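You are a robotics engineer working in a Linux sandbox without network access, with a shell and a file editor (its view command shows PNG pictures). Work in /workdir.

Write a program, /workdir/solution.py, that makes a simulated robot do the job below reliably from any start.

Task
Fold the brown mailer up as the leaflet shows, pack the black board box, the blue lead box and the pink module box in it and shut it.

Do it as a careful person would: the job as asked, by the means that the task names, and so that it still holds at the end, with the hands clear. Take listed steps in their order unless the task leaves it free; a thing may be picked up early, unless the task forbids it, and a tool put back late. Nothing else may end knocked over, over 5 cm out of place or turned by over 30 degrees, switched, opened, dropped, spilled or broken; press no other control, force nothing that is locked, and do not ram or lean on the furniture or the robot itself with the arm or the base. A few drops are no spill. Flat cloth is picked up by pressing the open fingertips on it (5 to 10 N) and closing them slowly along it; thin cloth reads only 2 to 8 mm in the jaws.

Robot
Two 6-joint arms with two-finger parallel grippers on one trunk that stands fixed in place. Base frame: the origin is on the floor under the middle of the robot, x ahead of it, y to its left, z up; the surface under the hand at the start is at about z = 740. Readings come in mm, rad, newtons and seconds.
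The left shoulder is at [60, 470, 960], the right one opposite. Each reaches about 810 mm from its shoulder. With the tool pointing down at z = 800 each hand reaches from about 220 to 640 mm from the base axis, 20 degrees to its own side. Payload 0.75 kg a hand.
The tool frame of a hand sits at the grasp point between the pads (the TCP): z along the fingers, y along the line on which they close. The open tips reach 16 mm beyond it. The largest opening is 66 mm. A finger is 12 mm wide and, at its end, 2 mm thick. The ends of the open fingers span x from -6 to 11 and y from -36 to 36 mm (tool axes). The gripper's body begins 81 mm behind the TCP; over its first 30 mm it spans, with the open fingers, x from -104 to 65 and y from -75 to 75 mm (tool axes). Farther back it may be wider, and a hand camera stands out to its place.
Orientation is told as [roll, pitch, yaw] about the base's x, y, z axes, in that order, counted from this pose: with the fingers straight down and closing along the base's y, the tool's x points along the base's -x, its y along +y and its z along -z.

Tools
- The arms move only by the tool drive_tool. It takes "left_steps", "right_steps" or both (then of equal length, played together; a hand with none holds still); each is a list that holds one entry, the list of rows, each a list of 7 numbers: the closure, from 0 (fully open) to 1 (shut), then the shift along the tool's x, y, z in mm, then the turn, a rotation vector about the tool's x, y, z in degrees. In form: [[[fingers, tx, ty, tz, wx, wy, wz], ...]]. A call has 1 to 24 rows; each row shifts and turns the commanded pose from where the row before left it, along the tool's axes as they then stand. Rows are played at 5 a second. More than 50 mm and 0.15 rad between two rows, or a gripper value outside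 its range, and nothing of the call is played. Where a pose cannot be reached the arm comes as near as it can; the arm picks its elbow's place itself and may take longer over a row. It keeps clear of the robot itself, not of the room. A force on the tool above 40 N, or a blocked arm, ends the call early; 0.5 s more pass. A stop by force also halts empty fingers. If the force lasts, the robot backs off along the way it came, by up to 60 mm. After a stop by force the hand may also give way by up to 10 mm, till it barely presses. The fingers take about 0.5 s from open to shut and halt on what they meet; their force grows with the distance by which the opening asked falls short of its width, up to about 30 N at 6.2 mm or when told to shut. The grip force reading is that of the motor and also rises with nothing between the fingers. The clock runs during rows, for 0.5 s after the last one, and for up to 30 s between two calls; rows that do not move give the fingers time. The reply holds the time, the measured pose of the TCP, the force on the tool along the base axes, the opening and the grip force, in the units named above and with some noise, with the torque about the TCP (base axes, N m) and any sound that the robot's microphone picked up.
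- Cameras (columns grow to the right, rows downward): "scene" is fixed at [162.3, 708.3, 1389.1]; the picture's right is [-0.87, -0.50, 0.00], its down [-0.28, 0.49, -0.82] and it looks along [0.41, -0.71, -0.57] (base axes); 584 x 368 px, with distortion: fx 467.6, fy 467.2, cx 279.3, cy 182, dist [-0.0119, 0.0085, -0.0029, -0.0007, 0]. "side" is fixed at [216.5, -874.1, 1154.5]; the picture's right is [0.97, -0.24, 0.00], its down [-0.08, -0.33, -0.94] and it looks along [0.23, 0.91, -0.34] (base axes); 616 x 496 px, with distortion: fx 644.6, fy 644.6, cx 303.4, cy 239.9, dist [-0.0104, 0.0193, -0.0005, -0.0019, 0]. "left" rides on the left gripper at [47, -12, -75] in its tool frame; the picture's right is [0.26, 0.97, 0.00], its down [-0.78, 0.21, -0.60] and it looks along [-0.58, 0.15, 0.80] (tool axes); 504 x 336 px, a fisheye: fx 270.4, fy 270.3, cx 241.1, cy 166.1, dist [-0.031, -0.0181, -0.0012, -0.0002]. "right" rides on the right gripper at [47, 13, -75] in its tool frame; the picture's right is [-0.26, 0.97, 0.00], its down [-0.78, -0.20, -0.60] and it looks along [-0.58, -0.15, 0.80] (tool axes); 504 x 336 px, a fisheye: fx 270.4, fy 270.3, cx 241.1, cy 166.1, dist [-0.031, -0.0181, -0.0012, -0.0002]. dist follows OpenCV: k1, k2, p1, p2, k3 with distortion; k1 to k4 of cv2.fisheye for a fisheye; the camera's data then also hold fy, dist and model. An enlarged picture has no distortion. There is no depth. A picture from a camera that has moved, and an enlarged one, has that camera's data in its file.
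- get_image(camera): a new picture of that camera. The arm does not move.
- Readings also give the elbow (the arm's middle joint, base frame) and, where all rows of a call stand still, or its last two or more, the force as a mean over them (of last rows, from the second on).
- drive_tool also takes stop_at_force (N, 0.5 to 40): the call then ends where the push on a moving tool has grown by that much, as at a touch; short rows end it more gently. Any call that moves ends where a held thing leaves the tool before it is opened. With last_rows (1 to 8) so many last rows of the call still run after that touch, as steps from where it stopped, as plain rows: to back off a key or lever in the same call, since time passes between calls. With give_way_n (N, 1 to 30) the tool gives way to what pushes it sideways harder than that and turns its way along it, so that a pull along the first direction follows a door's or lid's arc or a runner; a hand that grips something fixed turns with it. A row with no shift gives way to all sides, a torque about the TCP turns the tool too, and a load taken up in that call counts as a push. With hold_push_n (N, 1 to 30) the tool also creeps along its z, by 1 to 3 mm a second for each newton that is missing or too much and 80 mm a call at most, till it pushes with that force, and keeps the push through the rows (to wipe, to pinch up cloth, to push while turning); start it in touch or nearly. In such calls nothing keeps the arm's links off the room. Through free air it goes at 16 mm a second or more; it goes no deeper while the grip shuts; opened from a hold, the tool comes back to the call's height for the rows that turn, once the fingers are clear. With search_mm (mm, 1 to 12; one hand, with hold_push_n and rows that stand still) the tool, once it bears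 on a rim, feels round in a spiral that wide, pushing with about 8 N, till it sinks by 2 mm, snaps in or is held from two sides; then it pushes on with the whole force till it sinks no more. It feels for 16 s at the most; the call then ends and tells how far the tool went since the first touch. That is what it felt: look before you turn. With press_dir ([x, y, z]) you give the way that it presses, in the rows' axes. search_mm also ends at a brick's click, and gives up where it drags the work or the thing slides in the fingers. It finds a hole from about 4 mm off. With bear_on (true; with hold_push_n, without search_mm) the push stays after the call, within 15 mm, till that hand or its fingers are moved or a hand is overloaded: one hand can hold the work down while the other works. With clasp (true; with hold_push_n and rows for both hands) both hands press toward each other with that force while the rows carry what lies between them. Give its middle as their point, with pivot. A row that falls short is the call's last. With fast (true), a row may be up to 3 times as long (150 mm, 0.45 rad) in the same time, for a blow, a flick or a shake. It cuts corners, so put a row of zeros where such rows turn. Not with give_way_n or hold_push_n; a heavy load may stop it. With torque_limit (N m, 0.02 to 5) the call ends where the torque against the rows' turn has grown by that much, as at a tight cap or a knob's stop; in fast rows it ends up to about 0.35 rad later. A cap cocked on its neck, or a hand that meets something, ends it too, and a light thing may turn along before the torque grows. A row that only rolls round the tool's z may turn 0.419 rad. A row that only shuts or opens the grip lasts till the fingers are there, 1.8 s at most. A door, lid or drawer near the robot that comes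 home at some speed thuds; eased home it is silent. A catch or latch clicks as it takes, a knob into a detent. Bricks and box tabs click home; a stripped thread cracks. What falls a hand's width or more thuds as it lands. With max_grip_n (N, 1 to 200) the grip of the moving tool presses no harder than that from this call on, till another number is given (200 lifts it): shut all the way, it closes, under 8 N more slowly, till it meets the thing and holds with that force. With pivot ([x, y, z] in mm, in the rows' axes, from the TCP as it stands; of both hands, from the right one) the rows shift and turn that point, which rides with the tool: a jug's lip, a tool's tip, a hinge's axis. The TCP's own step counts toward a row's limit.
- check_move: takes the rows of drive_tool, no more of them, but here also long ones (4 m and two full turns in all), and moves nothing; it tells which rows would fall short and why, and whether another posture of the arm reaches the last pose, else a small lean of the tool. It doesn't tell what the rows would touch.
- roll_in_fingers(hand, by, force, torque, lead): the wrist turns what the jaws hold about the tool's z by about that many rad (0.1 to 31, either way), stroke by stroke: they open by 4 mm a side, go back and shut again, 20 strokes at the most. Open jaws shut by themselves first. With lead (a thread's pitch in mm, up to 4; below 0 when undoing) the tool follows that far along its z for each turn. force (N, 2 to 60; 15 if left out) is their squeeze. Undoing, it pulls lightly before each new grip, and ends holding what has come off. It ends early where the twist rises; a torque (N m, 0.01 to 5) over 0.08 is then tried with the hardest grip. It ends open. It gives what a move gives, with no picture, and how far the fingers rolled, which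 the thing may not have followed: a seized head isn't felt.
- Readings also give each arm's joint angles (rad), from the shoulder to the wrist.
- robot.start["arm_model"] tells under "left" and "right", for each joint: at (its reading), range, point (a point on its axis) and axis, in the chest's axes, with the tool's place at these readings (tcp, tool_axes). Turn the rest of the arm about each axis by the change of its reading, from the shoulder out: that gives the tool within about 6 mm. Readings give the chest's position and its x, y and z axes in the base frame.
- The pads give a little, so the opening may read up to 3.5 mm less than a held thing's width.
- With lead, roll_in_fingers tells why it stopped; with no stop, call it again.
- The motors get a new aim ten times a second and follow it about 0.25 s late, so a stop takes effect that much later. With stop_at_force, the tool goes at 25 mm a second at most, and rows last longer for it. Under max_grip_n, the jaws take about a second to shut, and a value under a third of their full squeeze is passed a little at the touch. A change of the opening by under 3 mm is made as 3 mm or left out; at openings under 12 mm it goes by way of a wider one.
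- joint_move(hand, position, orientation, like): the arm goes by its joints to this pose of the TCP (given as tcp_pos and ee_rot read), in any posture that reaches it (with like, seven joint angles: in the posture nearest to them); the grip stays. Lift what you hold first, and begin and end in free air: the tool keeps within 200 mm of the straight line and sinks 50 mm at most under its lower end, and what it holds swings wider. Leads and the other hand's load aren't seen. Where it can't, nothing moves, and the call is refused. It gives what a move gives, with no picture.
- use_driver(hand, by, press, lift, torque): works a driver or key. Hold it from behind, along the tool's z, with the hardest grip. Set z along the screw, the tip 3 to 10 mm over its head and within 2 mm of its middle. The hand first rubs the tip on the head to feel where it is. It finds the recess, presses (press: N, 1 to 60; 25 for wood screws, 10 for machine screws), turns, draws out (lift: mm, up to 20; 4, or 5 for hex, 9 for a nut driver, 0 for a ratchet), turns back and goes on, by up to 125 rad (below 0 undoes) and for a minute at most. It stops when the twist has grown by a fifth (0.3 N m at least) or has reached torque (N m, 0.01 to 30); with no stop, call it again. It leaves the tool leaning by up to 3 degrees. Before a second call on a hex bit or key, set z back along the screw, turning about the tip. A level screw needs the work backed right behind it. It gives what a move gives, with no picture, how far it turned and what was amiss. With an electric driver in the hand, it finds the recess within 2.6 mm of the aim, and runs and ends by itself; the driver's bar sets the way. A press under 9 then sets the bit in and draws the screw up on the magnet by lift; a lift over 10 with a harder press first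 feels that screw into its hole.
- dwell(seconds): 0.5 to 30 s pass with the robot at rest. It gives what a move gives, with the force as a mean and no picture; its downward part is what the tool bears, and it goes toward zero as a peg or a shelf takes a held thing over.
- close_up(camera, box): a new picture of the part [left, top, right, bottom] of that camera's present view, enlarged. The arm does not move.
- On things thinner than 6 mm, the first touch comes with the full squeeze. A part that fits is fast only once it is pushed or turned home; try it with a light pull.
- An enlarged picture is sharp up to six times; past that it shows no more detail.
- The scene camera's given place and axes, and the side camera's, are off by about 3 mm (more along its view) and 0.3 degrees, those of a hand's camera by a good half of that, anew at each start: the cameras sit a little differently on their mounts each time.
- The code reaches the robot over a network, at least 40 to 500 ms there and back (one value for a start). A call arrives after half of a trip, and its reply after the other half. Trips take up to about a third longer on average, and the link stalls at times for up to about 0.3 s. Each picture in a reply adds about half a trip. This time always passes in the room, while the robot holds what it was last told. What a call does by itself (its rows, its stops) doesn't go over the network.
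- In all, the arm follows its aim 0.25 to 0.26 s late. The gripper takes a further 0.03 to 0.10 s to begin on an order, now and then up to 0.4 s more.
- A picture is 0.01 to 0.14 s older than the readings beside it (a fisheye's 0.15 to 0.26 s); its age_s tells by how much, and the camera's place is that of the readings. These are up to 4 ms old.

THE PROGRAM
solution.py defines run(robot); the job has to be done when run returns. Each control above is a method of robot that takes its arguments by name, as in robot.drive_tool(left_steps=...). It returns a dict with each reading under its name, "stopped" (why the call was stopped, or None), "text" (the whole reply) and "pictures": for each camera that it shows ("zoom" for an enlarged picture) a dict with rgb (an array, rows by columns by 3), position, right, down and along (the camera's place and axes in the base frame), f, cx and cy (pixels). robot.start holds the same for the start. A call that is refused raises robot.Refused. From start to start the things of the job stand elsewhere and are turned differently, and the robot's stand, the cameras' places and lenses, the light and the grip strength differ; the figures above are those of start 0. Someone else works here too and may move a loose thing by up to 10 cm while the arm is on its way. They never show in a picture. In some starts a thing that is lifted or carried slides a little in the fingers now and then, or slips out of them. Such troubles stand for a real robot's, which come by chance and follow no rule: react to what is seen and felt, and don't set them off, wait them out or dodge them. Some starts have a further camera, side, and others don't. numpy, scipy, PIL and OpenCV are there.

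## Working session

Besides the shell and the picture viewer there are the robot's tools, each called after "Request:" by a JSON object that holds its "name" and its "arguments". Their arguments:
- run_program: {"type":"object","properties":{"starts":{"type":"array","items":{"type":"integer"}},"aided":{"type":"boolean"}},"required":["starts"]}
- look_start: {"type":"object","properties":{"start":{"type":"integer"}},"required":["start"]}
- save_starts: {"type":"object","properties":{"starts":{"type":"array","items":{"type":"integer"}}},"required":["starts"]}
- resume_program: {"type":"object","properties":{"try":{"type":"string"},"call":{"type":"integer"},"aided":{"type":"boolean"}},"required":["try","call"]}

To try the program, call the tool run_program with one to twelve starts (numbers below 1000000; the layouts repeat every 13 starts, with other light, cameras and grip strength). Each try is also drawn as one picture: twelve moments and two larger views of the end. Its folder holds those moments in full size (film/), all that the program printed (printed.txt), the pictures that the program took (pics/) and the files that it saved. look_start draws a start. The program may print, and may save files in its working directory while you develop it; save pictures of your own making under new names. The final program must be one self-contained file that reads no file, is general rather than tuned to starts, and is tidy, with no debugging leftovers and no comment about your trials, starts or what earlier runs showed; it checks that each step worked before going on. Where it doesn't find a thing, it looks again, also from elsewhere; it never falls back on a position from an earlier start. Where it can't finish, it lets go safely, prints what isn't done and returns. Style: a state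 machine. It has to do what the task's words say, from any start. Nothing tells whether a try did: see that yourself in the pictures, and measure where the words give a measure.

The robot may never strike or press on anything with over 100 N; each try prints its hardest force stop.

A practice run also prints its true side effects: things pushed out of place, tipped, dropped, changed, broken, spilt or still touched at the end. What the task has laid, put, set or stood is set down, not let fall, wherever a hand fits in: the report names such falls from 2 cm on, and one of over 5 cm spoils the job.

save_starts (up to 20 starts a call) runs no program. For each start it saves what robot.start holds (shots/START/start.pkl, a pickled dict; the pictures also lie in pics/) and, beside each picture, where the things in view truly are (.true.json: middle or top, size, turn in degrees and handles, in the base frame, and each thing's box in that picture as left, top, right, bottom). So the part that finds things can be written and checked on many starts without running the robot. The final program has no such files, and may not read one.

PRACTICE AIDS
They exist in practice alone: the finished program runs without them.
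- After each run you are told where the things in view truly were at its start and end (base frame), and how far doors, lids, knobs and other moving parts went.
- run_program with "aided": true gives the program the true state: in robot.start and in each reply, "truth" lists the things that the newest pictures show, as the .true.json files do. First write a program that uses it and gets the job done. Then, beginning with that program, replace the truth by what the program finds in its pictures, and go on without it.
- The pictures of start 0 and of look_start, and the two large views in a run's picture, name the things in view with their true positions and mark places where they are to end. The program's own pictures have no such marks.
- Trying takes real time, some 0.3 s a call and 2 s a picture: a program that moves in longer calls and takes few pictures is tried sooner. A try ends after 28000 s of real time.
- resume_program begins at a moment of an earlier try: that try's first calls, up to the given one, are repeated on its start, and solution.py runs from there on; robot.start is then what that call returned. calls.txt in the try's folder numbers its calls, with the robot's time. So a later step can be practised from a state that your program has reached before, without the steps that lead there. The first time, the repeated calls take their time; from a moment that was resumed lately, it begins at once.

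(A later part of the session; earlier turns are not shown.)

View /workdir/tmp/m1.png

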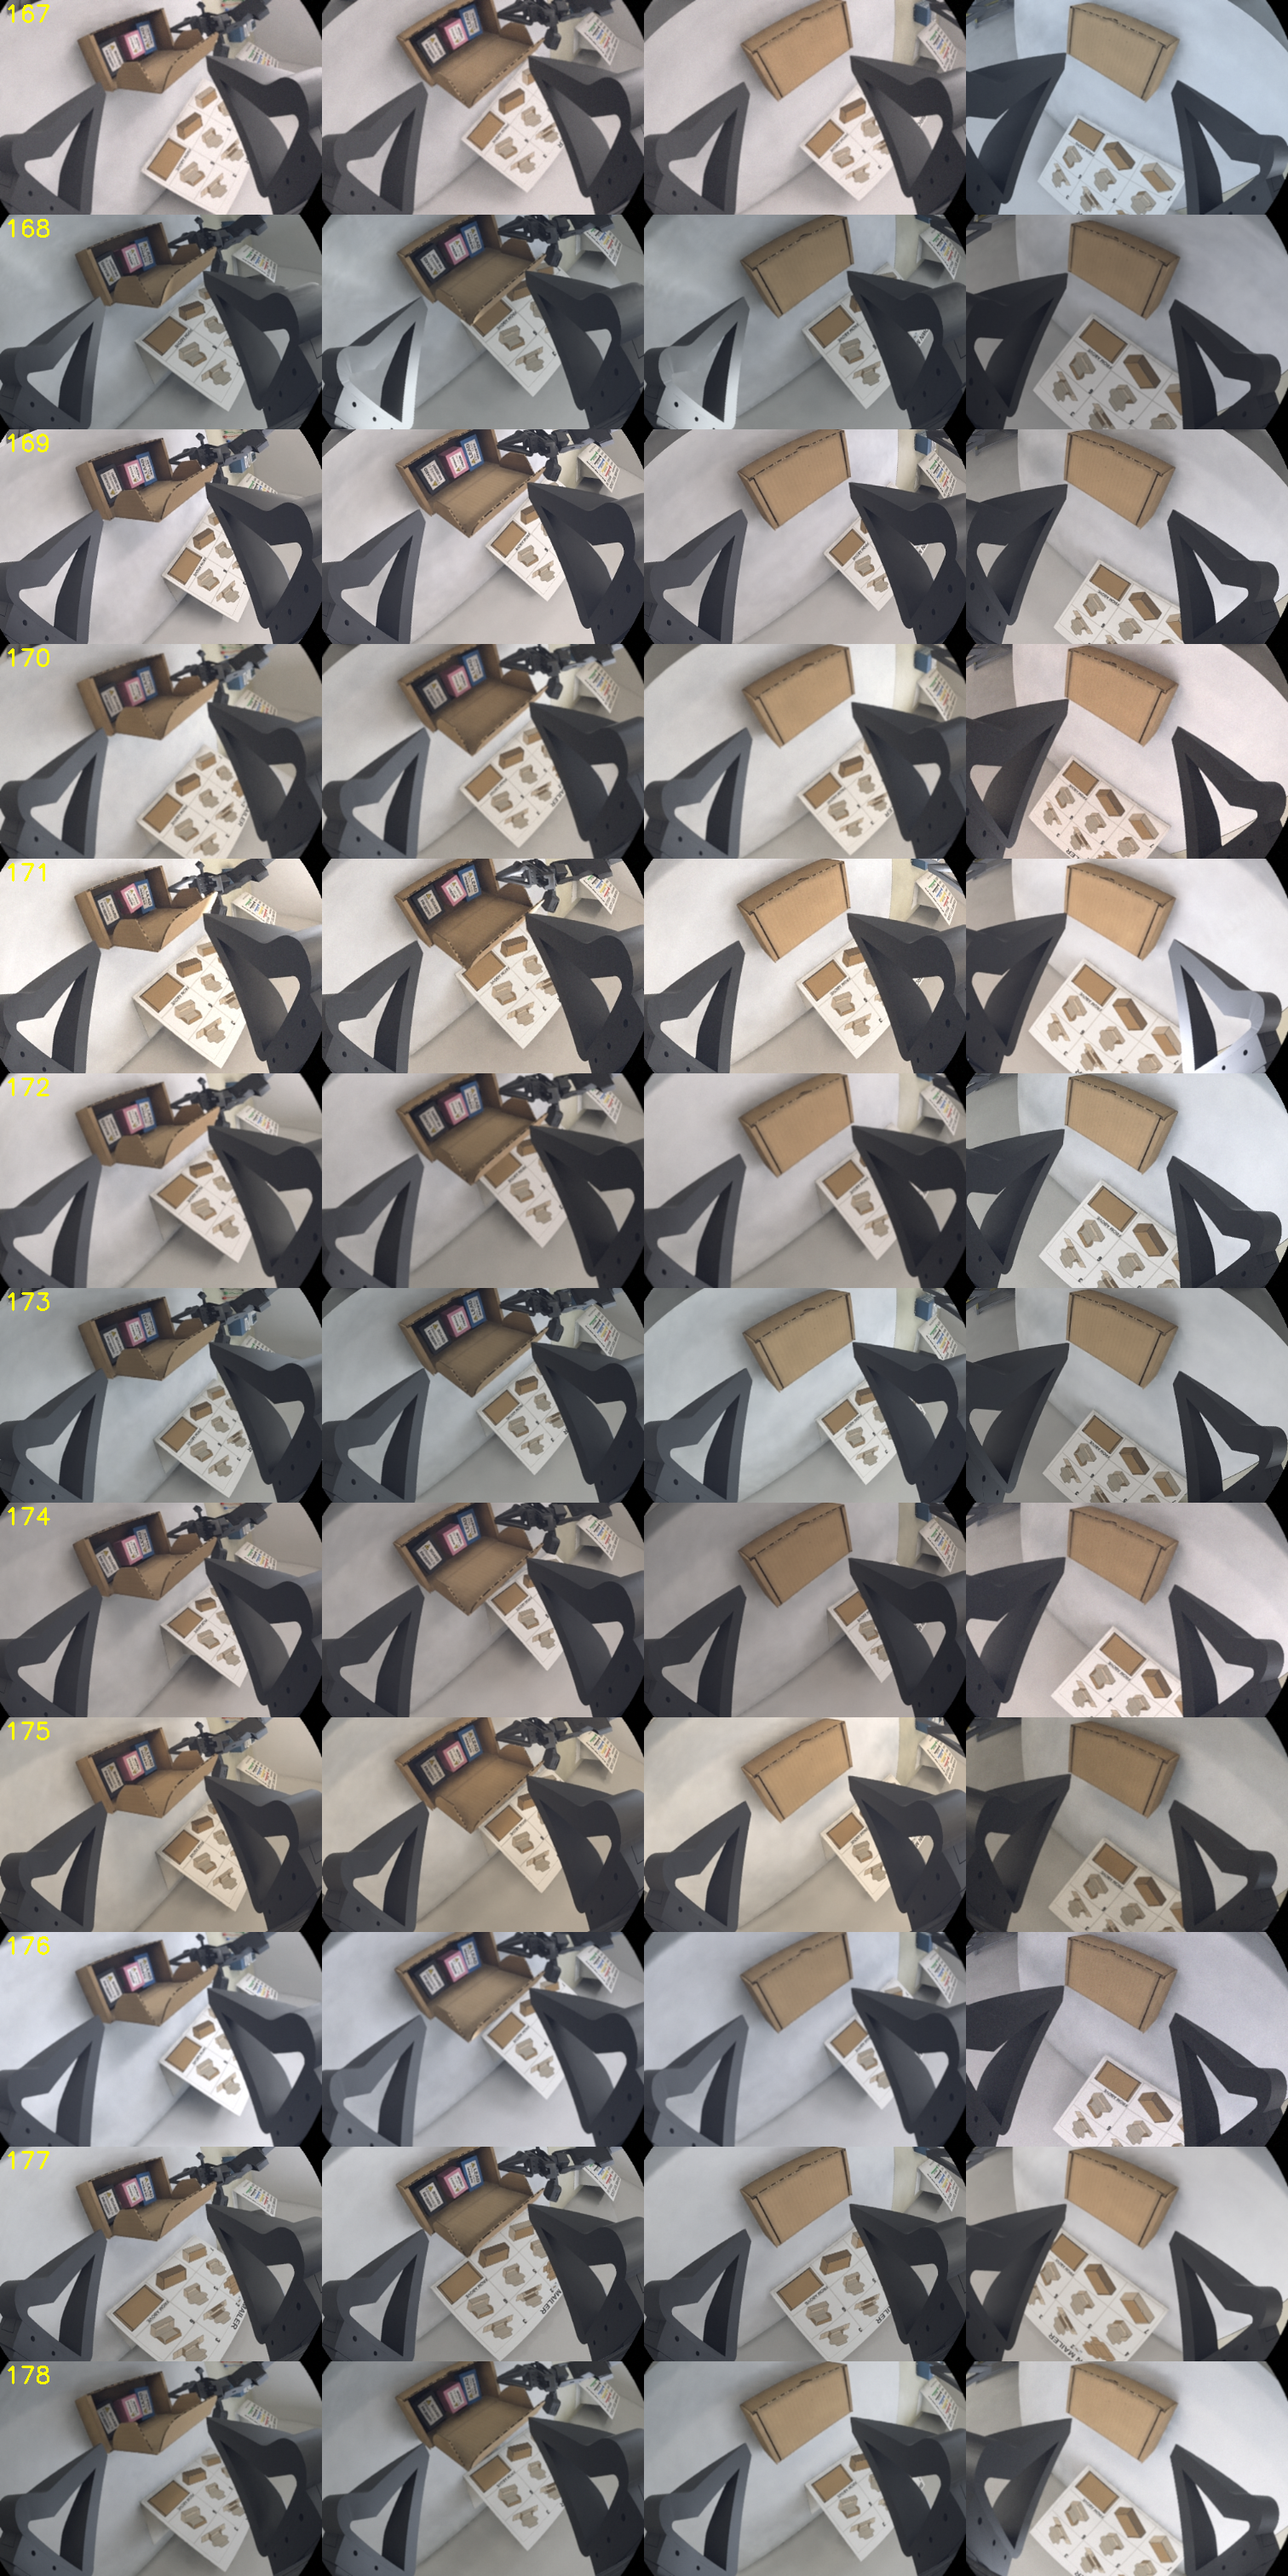

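View /workdir/tmp/m2.png

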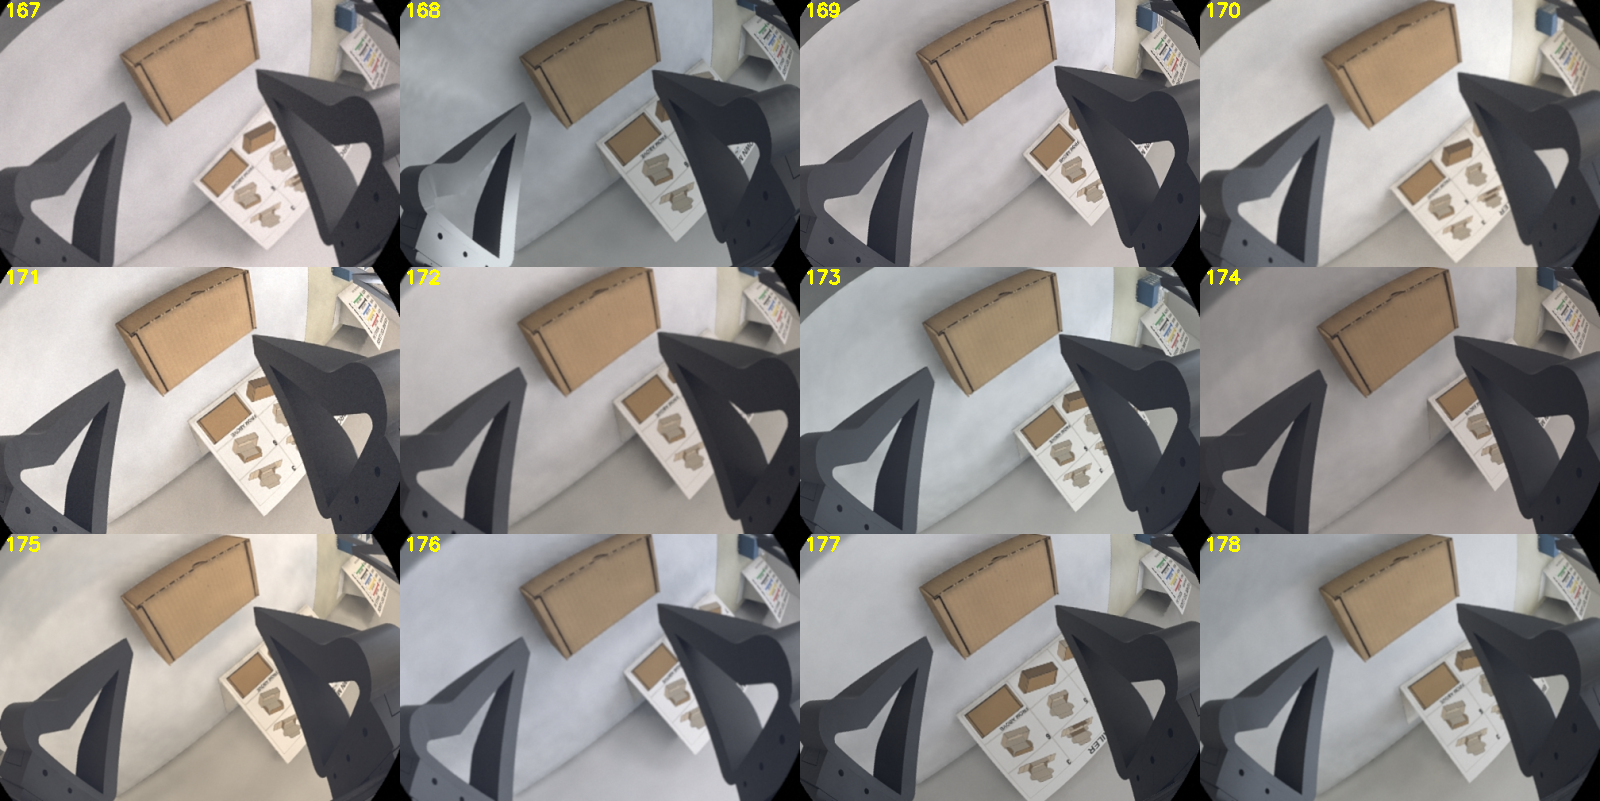

